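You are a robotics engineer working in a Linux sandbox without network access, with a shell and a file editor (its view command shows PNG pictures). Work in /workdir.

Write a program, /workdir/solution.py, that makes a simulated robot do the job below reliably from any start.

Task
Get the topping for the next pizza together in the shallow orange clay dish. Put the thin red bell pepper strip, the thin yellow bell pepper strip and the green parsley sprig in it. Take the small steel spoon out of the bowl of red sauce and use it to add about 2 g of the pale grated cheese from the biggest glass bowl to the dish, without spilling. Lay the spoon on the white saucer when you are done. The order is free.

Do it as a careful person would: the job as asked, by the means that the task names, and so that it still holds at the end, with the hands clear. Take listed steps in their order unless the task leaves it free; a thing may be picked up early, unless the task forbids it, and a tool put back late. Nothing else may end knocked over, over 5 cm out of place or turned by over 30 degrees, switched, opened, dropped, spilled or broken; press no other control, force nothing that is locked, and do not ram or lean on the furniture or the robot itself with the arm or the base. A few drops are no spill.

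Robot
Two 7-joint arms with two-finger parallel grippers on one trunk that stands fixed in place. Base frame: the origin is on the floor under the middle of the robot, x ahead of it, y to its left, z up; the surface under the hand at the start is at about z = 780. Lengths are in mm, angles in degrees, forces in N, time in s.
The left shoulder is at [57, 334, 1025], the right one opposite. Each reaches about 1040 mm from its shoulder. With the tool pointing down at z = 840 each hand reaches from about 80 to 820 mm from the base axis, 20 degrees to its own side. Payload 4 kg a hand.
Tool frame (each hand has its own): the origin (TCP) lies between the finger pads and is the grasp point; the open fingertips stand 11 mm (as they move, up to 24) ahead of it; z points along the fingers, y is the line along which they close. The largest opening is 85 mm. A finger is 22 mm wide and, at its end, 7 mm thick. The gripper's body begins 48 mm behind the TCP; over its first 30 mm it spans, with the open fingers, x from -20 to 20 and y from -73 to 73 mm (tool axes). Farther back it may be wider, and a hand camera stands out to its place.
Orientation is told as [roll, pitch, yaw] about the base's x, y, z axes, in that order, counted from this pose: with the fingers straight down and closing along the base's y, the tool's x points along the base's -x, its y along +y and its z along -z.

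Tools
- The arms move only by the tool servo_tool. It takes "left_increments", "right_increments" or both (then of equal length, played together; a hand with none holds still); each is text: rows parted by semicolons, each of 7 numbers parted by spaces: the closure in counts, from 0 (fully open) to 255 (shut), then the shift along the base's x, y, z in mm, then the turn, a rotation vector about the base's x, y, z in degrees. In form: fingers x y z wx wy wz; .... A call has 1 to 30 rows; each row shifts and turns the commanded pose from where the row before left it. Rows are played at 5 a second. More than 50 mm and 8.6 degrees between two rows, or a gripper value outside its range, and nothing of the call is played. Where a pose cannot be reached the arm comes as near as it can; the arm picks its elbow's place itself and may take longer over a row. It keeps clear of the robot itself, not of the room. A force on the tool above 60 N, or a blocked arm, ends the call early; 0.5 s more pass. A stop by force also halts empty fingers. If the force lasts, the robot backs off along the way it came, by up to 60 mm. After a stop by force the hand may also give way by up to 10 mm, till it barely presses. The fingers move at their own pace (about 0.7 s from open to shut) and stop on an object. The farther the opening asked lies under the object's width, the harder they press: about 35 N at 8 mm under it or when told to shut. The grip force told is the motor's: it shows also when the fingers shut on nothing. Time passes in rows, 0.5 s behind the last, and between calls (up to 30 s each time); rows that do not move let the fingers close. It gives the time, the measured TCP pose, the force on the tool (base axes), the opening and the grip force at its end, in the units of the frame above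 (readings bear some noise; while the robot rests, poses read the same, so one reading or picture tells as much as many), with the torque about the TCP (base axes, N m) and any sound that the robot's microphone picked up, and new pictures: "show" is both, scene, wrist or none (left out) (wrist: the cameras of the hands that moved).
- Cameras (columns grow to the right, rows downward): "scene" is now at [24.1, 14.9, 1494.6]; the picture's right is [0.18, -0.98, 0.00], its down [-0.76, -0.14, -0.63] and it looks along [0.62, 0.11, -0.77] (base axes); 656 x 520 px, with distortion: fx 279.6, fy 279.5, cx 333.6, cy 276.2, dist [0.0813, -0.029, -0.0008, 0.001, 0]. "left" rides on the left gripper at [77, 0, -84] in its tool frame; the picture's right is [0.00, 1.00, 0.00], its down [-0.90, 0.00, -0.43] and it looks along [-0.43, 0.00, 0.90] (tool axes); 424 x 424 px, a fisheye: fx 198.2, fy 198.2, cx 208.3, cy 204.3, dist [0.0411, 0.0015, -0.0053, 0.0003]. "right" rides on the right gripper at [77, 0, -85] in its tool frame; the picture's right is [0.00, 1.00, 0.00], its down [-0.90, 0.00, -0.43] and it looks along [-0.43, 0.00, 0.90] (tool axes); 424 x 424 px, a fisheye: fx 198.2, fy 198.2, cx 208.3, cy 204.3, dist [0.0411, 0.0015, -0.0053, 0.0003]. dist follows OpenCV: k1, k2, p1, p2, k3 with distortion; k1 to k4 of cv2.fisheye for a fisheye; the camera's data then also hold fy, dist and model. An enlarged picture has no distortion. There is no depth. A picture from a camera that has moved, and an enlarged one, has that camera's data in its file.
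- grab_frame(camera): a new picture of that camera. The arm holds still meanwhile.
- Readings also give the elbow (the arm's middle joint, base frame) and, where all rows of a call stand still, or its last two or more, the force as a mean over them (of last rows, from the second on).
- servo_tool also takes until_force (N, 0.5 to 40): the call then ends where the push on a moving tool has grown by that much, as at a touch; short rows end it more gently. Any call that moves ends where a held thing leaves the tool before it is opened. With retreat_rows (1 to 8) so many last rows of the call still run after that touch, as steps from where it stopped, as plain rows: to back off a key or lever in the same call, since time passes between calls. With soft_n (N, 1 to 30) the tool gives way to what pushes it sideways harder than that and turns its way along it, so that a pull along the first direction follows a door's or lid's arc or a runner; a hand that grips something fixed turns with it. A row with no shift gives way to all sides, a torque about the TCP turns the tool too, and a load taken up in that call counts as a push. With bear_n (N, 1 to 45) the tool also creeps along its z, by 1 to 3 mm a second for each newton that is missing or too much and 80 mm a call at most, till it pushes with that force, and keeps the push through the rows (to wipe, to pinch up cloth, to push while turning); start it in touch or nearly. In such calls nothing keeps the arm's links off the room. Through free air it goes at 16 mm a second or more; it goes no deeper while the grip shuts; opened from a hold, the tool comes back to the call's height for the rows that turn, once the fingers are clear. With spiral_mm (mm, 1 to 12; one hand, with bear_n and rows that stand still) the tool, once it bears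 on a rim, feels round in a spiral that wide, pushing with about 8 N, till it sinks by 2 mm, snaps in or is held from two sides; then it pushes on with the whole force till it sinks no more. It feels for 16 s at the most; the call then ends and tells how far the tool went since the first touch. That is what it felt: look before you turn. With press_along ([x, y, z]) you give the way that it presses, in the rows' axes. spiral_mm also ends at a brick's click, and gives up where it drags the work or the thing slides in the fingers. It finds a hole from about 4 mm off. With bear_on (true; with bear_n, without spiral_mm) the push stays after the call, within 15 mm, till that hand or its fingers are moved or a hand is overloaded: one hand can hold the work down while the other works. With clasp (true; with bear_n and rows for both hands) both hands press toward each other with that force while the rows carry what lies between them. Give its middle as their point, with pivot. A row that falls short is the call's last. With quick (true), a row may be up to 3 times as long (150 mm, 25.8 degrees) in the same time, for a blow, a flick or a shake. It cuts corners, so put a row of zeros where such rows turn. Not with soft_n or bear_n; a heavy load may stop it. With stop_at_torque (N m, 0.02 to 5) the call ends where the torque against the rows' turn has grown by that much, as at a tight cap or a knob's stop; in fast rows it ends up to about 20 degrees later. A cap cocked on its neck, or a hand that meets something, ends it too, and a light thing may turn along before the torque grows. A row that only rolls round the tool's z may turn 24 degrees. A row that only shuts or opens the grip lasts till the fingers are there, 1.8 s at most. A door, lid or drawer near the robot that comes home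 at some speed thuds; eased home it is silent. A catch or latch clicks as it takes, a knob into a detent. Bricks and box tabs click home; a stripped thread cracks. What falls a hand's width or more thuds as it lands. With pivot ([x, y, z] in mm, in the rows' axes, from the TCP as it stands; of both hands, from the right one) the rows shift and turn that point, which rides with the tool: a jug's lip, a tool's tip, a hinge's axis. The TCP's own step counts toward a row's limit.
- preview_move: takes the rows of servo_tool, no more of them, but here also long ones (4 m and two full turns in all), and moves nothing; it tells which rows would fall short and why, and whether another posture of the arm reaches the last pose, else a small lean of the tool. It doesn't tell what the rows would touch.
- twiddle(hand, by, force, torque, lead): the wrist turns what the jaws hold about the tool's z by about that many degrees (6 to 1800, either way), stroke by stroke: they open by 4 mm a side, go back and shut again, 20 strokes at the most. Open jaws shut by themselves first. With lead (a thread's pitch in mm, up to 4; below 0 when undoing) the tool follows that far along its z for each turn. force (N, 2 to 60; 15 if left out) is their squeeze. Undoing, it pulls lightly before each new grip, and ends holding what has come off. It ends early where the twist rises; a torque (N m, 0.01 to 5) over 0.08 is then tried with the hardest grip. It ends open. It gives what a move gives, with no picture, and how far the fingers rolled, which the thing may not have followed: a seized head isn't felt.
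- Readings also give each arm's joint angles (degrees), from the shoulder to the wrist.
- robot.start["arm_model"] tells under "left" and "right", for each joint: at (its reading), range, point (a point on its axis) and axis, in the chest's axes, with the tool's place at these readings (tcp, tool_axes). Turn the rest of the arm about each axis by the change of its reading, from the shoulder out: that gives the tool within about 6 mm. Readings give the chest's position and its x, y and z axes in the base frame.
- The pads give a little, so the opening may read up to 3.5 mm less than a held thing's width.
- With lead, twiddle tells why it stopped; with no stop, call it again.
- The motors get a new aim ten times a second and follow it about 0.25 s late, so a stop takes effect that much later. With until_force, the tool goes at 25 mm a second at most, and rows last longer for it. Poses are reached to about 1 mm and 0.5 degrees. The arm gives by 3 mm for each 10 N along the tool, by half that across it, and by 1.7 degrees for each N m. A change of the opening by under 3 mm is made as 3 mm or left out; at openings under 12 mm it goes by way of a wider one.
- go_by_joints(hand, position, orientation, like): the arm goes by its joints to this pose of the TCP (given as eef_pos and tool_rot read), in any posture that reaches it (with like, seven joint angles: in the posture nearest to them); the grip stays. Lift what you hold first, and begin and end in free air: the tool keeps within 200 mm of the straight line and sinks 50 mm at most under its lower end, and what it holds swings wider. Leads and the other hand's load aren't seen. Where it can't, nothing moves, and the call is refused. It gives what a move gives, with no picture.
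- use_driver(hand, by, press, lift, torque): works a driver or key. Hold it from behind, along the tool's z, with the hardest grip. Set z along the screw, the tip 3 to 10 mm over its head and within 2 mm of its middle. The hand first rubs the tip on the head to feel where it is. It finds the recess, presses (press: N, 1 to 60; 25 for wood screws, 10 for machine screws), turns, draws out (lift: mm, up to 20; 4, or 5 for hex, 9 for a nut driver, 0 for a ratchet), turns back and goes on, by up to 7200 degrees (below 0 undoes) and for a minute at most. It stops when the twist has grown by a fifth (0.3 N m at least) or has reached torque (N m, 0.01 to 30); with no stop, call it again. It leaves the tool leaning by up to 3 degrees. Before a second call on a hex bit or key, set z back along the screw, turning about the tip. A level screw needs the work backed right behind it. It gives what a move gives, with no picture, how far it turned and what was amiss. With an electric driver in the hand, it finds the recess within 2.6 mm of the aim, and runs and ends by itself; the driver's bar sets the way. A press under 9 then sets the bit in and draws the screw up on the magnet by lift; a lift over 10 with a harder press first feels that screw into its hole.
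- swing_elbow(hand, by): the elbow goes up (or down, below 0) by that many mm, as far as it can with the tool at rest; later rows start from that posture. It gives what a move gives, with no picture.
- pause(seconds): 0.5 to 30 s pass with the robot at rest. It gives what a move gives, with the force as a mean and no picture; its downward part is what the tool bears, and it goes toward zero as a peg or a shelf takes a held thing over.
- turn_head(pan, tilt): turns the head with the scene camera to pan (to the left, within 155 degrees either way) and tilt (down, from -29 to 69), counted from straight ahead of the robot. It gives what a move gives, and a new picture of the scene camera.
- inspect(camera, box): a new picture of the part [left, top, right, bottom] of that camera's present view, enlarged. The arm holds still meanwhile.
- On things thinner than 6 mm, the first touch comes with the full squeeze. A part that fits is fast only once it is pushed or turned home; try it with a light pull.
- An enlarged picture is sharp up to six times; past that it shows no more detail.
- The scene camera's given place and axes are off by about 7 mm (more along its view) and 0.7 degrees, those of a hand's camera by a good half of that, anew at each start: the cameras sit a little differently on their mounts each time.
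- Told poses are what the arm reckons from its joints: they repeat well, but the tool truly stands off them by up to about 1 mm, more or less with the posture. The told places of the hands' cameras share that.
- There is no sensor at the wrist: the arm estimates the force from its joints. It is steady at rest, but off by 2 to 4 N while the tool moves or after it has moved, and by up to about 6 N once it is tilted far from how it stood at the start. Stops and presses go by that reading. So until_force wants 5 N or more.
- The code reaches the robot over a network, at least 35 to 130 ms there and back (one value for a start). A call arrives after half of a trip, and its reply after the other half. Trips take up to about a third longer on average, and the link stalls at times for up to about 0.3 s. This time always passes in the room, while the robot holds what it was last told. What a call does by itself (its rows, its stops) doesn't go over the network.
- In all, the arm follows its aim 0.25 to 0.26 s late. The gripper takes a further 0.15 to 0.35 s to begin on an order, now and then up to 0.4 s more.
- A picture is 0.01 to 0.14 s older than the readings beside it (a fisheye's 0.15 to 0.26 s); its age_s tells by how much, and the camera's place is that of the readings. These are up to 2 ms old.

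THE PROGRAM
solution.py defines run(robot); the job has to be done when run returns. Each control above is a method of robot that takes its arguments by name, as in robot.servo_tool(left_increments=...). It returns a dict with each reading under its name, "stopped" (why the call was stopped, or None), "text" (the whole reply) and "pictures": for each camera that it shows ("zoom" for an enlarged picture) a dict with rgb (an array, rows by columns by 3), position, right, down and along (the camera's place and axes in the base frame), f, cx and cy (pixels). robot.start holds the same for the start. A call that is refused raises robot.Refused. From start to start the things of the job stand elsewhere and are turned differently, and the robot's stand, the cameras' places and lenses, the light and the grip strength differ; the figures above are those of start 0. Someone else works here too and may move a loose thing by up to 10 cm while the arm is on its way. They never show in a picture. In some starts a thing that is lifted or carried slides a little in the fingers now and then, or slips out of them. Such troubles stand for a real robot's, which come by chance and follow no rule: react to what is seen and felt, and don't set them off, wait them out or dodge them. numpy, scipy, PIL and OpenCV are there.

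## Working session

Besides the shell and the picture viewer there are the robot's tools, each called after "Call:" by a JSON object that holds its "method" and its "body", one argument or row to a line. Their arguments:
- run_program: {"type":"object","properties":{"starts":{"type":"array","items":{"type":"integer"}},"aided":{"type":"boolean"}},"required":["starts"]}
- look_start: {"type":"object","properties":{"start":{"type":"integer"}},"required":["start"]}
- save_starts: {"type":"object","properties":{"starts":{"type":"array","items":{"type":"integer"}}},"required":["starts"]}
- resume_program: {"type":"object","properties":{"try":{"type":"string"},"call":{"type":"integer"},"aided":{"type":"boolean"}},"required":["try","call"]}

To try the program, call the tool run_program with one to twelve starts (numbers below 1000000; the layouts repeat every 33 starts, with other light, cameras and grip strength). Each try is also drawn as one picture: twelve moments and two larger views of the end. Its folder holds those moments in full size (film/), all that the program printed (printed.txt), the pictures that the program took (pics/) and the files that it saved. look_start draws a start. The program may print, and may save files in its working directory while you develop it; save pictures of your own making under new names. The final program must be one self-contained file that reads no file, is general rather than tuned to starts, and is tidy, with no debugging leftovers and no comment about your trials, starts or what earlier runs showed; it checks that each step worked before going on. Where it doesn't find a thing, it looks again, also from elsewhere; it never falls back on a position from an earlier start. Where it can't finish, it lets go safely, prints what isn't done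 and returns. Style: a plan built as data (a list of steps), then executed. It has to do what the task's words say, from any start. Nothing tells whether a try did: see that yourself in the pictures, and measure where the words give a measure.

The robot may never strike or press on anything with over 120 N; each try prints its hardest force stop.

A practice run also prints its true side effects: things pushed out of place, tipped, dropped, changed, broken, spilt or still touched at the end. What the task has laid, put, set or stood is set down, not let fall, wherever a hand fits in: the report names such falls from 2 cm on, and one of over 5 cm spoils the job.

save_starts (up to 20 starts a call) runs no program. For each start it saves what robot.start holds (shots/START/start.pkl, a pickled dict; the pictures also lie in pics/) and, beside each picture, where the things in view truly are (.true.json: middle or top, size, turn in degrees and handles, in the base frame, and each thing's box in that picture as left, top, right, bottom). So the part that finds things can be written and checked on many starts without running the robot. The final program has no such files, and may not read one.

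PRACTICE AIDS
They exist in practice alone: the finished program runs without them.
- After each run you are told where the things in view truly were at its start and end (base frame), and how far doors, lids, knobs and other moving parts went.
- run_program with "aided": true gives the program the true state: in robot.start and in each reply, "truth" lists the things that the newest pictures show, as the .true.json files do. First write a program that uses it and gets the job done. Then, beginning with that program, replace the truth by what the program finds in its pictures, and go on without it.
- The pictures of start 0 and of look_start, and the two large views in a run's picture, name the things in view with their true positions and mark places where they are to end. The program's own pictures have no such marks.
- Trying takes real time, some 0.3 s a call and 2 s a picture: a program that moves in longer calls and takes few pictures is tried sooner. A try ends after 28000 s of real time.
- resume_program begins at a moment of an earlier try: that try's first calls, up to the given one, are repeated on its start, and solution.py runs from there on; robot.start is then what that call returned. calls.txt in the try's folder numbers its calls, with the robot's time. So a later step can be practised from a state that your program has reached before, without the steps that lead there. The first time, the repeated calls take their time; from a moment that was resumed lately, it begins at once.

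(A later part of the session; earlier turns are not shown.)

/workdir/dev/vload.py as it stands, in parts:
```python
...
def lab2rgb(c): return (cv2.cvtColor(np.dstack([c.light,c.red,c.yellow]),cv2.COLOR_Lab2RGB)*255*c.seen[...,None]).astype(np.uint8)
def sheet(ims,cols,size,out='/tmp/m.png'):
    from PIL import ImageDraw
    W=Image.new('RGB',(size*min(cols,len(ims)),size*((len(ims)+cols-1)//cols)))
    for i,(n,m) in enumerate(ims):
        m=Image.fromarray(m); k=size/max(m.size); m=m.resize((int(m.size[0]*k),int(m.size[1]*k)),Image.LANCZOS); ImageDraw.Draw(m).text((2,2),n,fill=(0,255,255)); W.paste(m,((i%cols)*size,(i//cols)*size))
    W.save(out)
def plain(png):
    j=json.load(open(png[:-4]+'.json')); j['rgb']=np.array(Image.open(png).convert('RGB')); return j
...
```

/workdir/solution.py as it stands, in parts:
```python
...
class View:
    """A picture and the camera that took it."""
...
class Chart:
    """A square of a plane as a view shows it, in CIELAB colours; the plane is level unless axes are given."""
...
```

View /tmp/a.png

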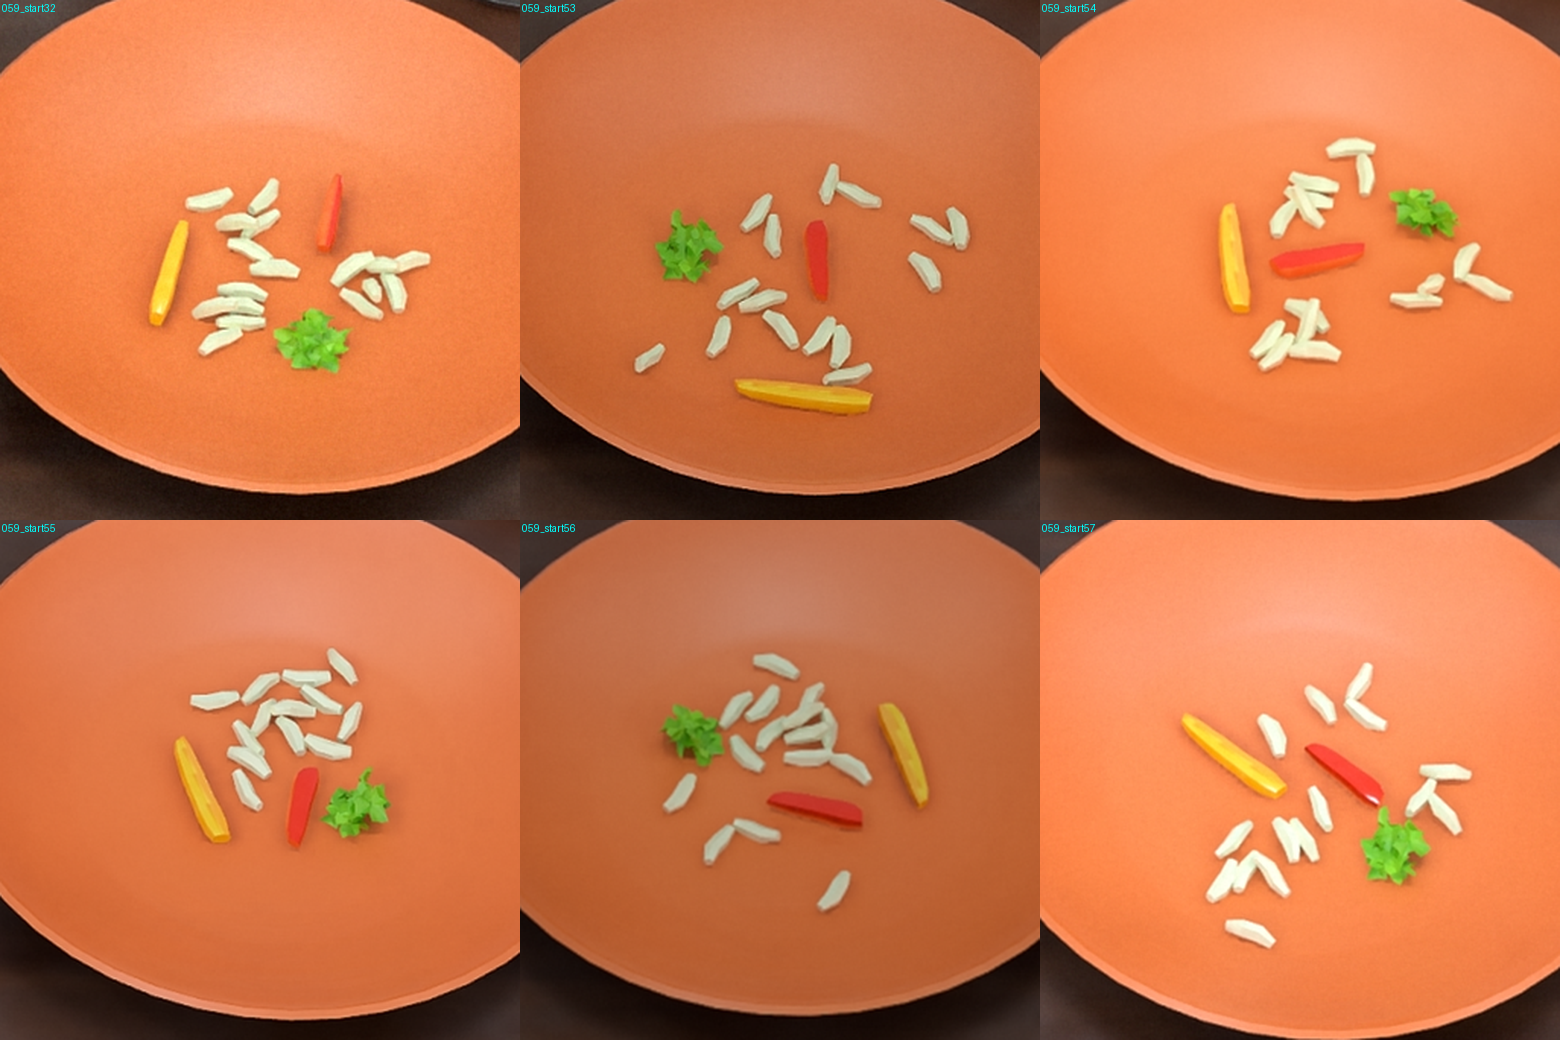

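View /tmp/b.png

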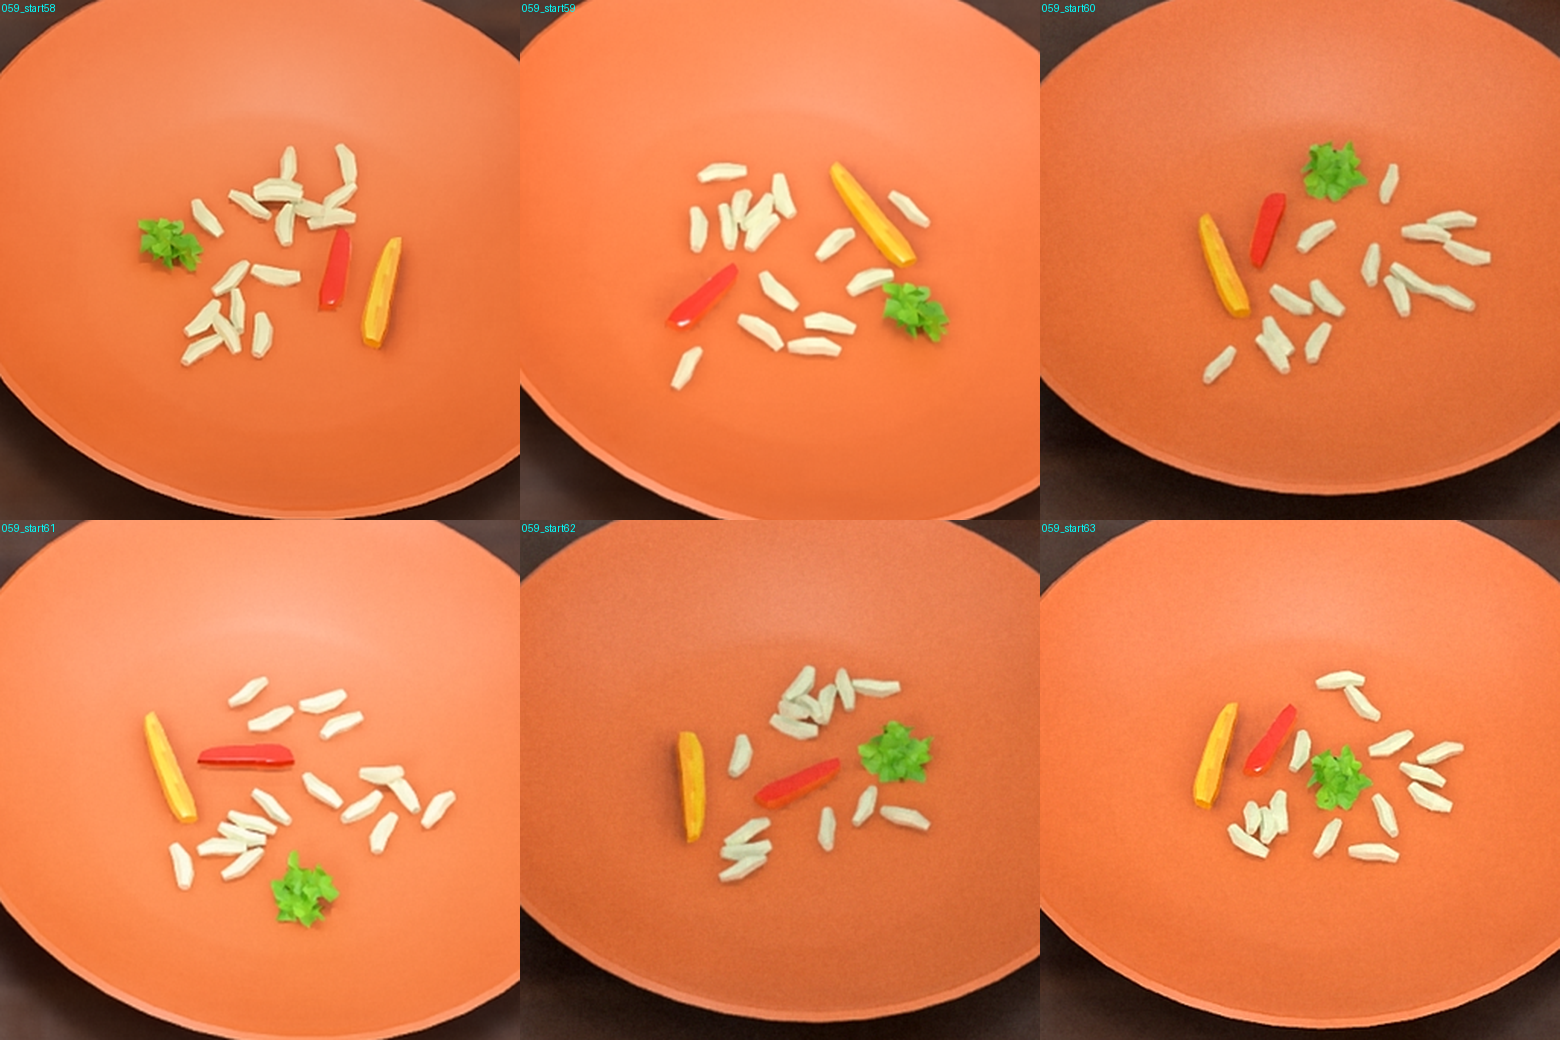

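View /tmp/d.png

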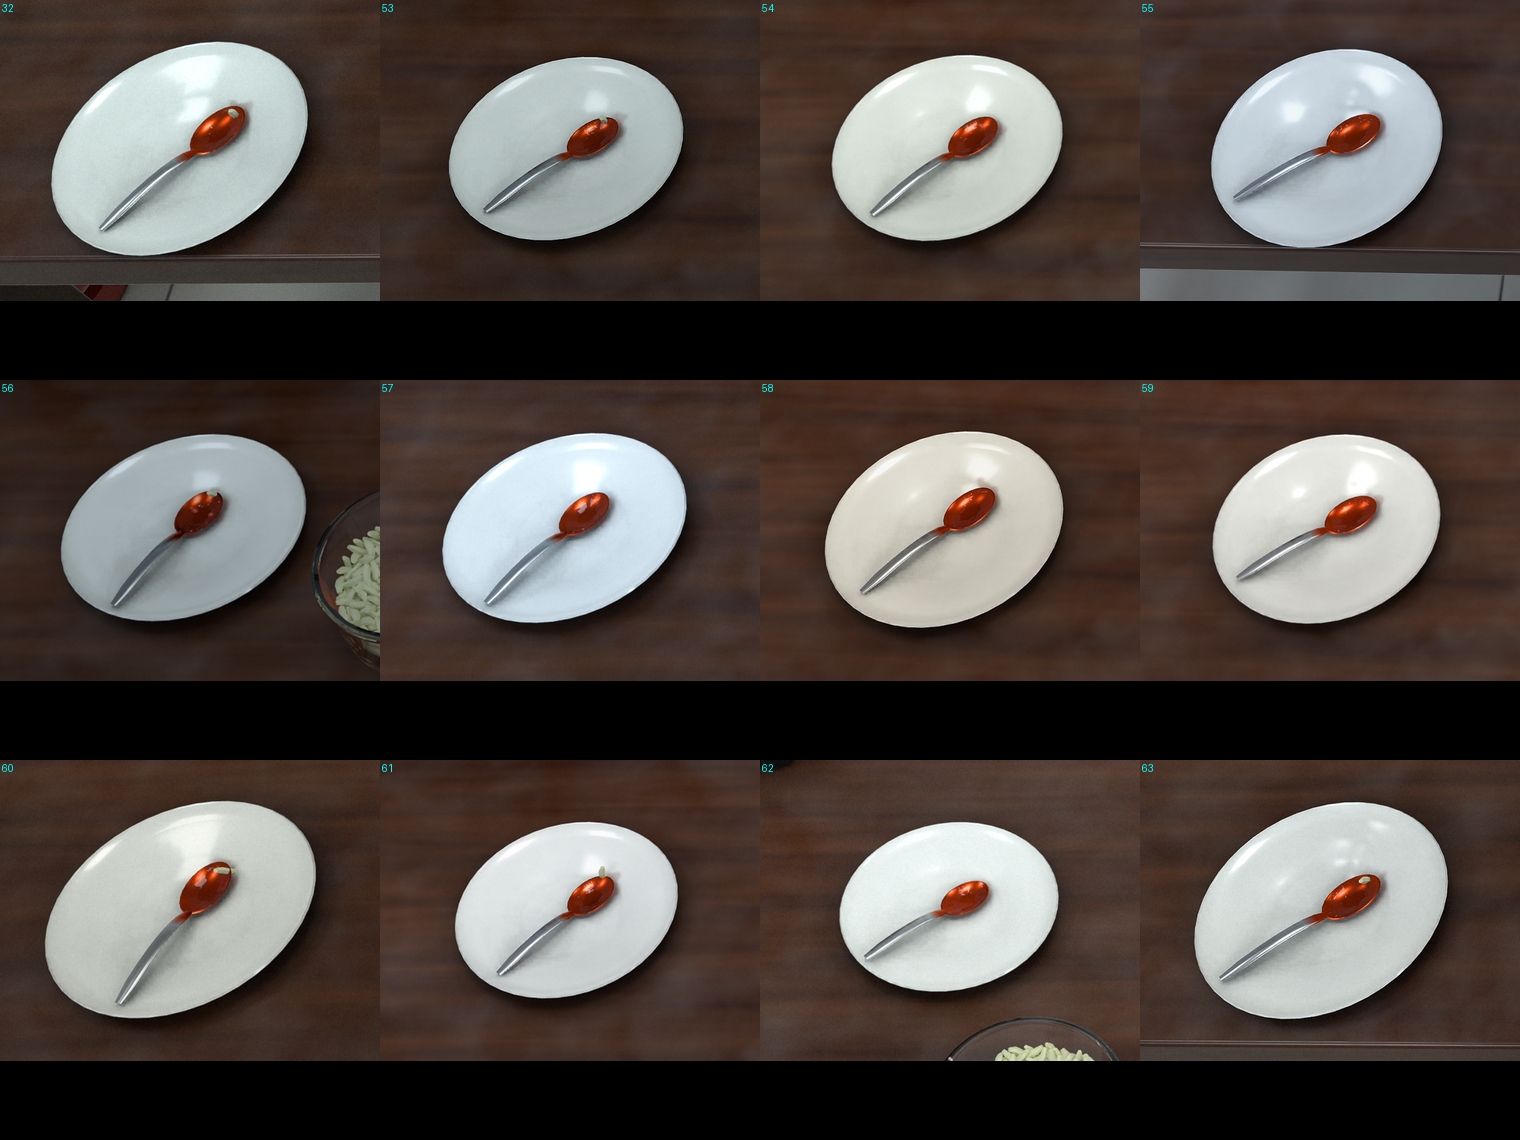

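View /tmp/c.png

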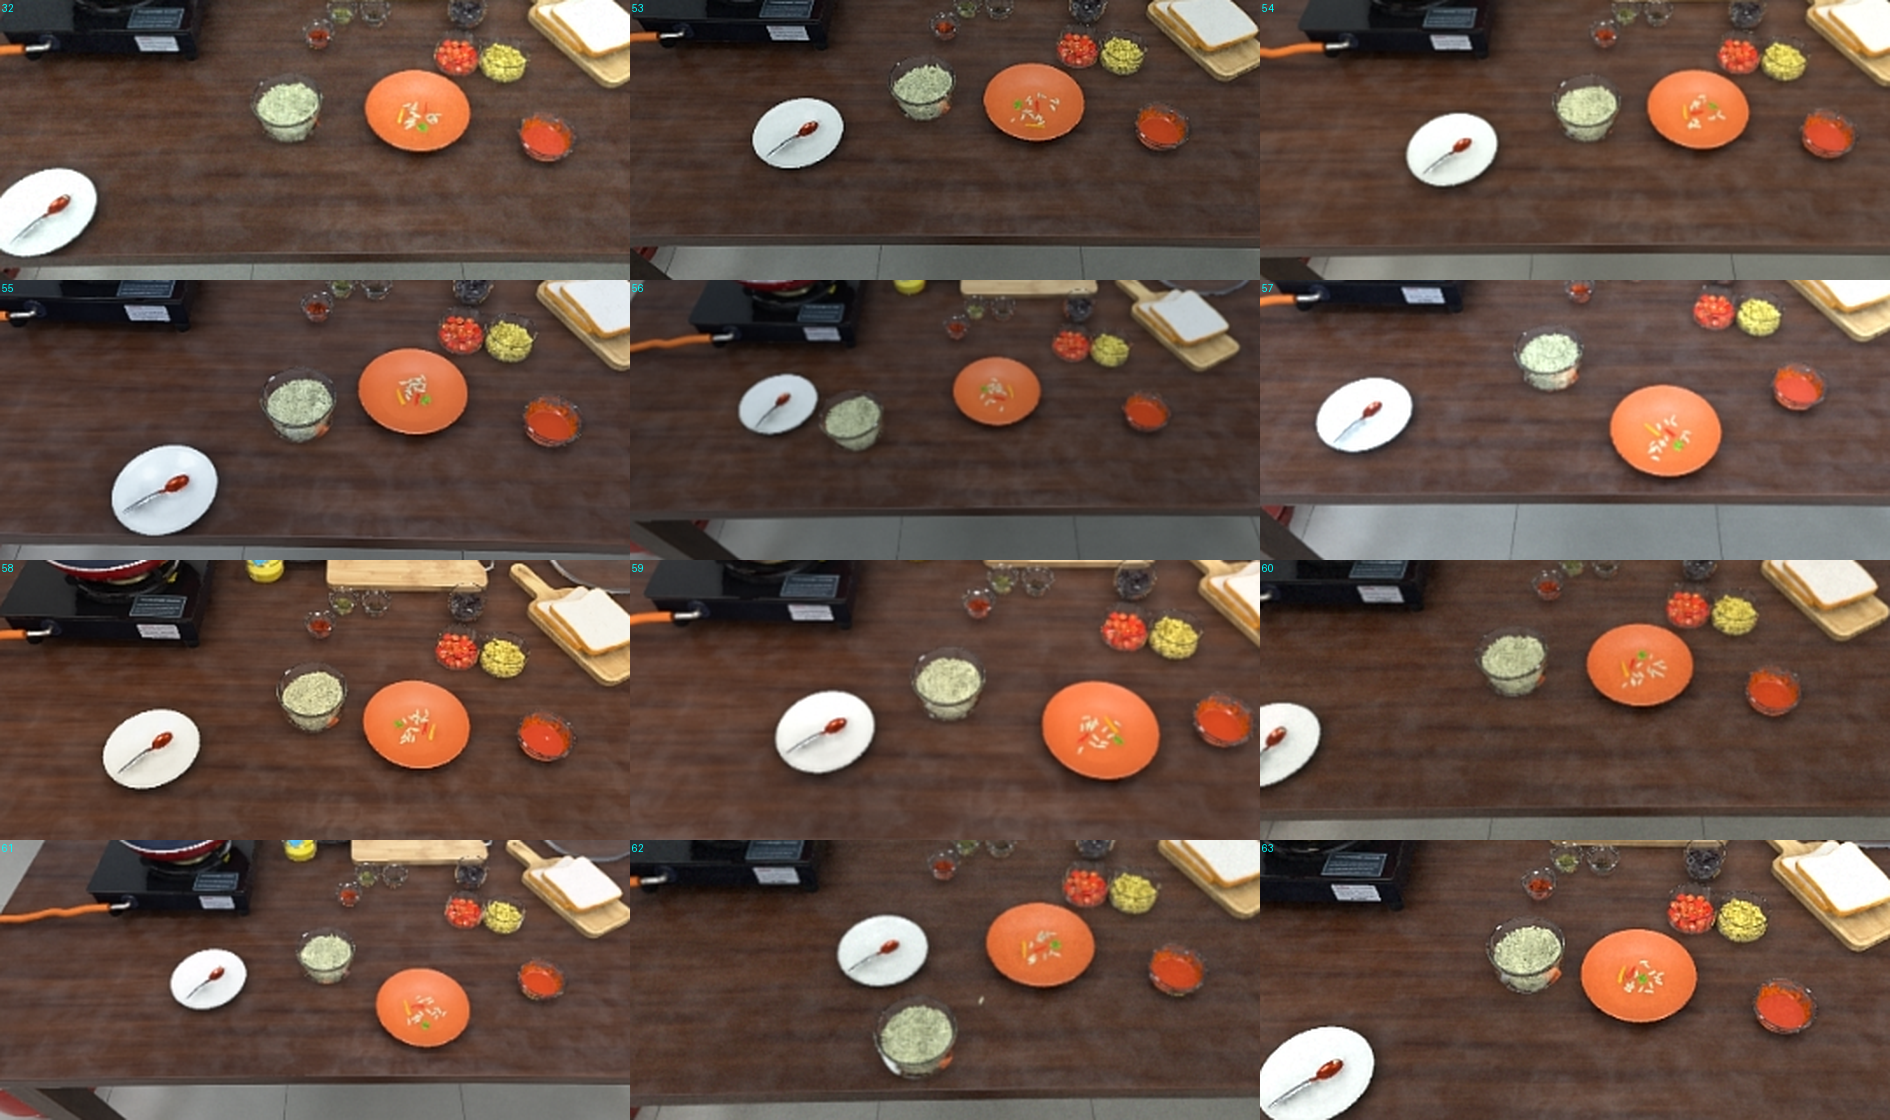

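```bash
cd /workdir && cat > fin6.py <<'EOF'
exec(open('/workdir/dev/vload.py').read())
ims=[]
def wide(r,mid,reach):
    out=[]
    for z in sorted(glob.glob(r+'/pics/*_zoom.png')):
        j=json.load(open(z[:-4]+'.json'))
        if j['position'][2]<1400: continue
        c=Chart(View(plain(z)),np.array([*mid,782.]),reach,.5)
        if c.seen.mean()>.85: out.append((r[-7:]+' '+z[-12:-9],np.ascontiguousarray(lab2rgb(c)[::-1,::-1])))
    return out
ims+=wide('runs/059_start62',(480,0),130)[-1:]
ims+=wide('runs/058_start20',(490,0),190)
ims+=wide('runs/059_start32',(510,-20),190)
print(len(ims)); sheet(ims,4,440,'/tmp/e.png')
EOF
python fin6.py; grep -nE "open\(|import|print\(|truth|pickle" solution.py
```

```text
10
5:import math
6:from contextlib import suppress
7:from dataclasses import dataclass
9:import cv2
10:import numpy as np
11:from scipy.spatial.transform import Rotation
1184:            print(f"Setback in '{step.task}': {setback}")
1200:    print("Not done: " + "; ".join(undone) if undone else "The topping is in the dish and the spoon on the saucer.")
```

View /tmp/e.png

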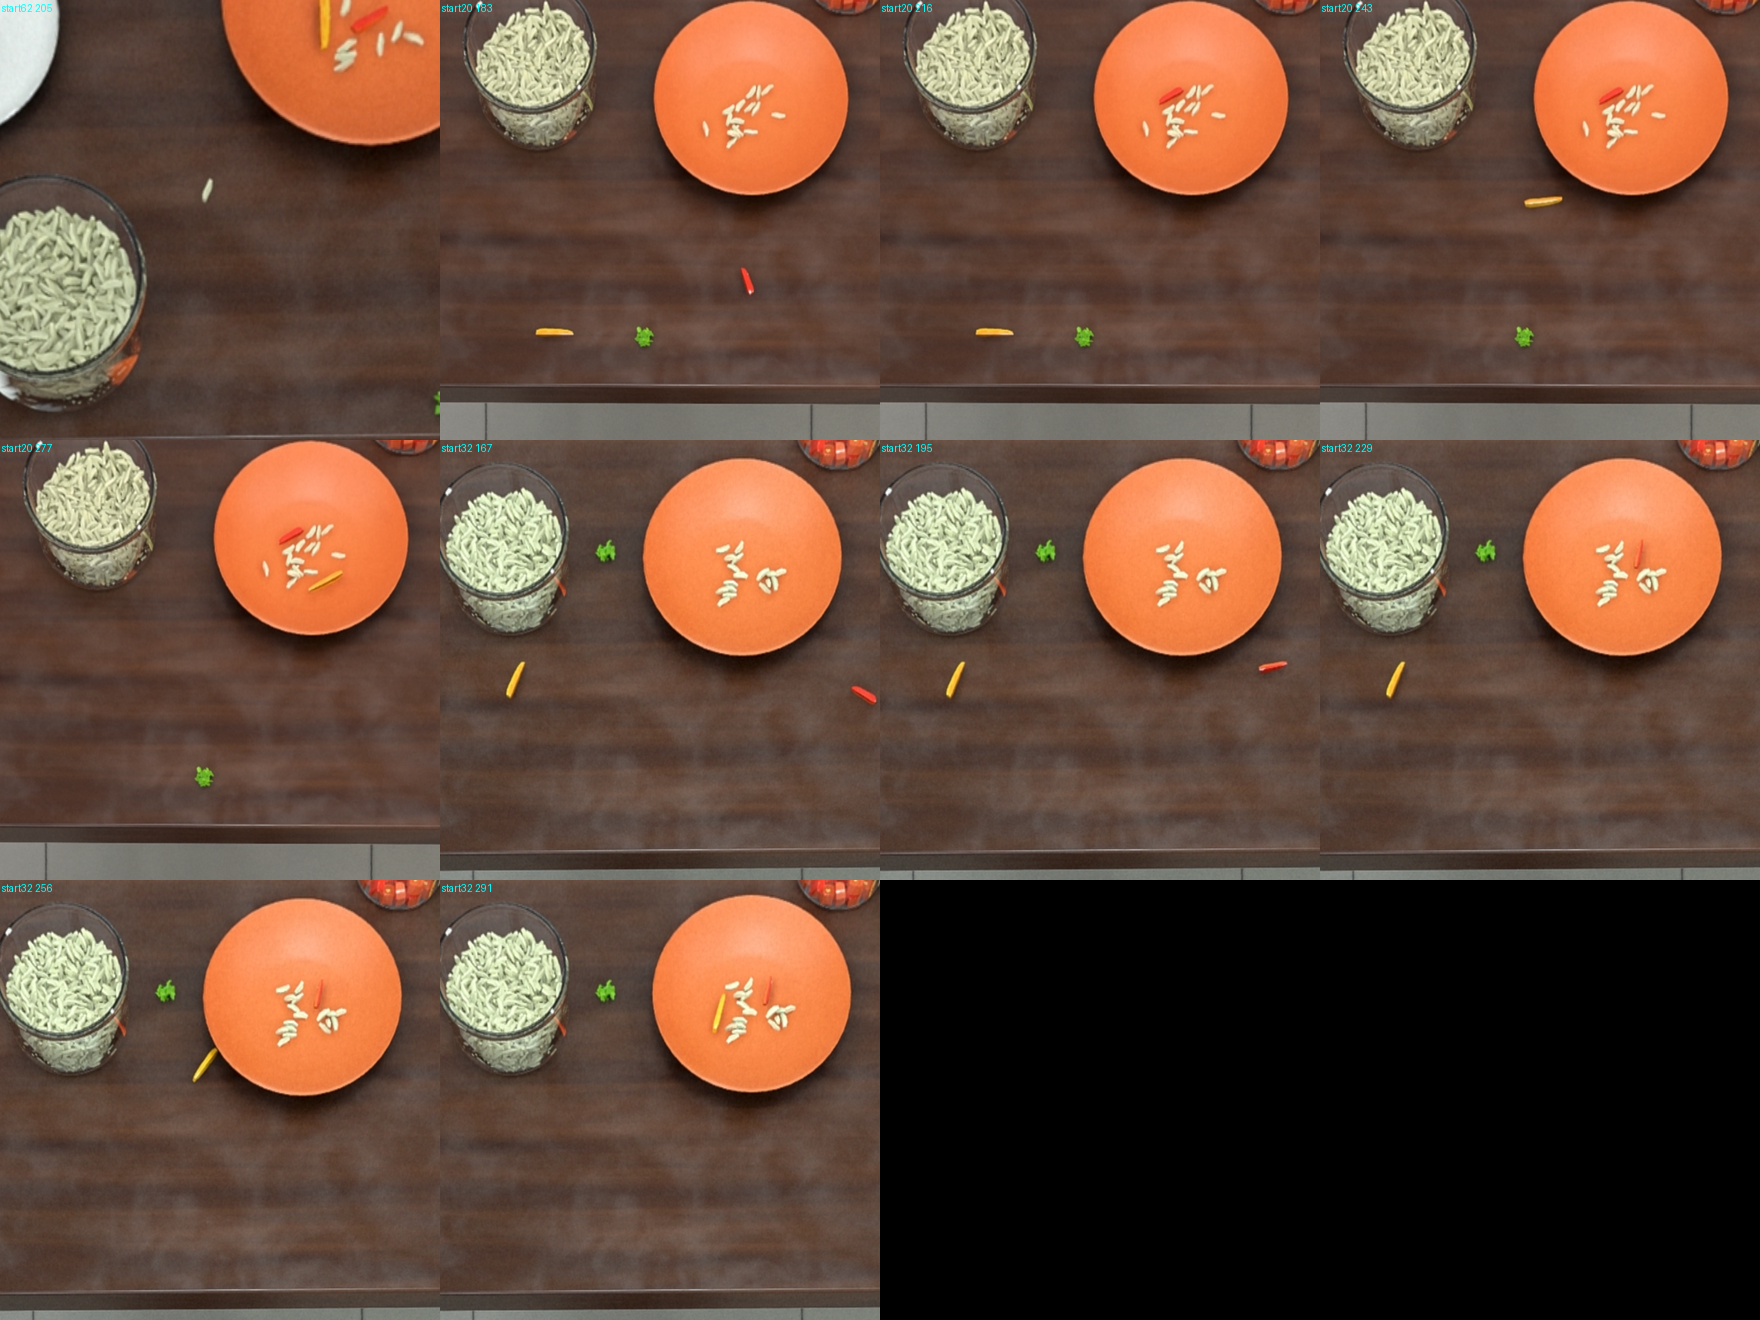

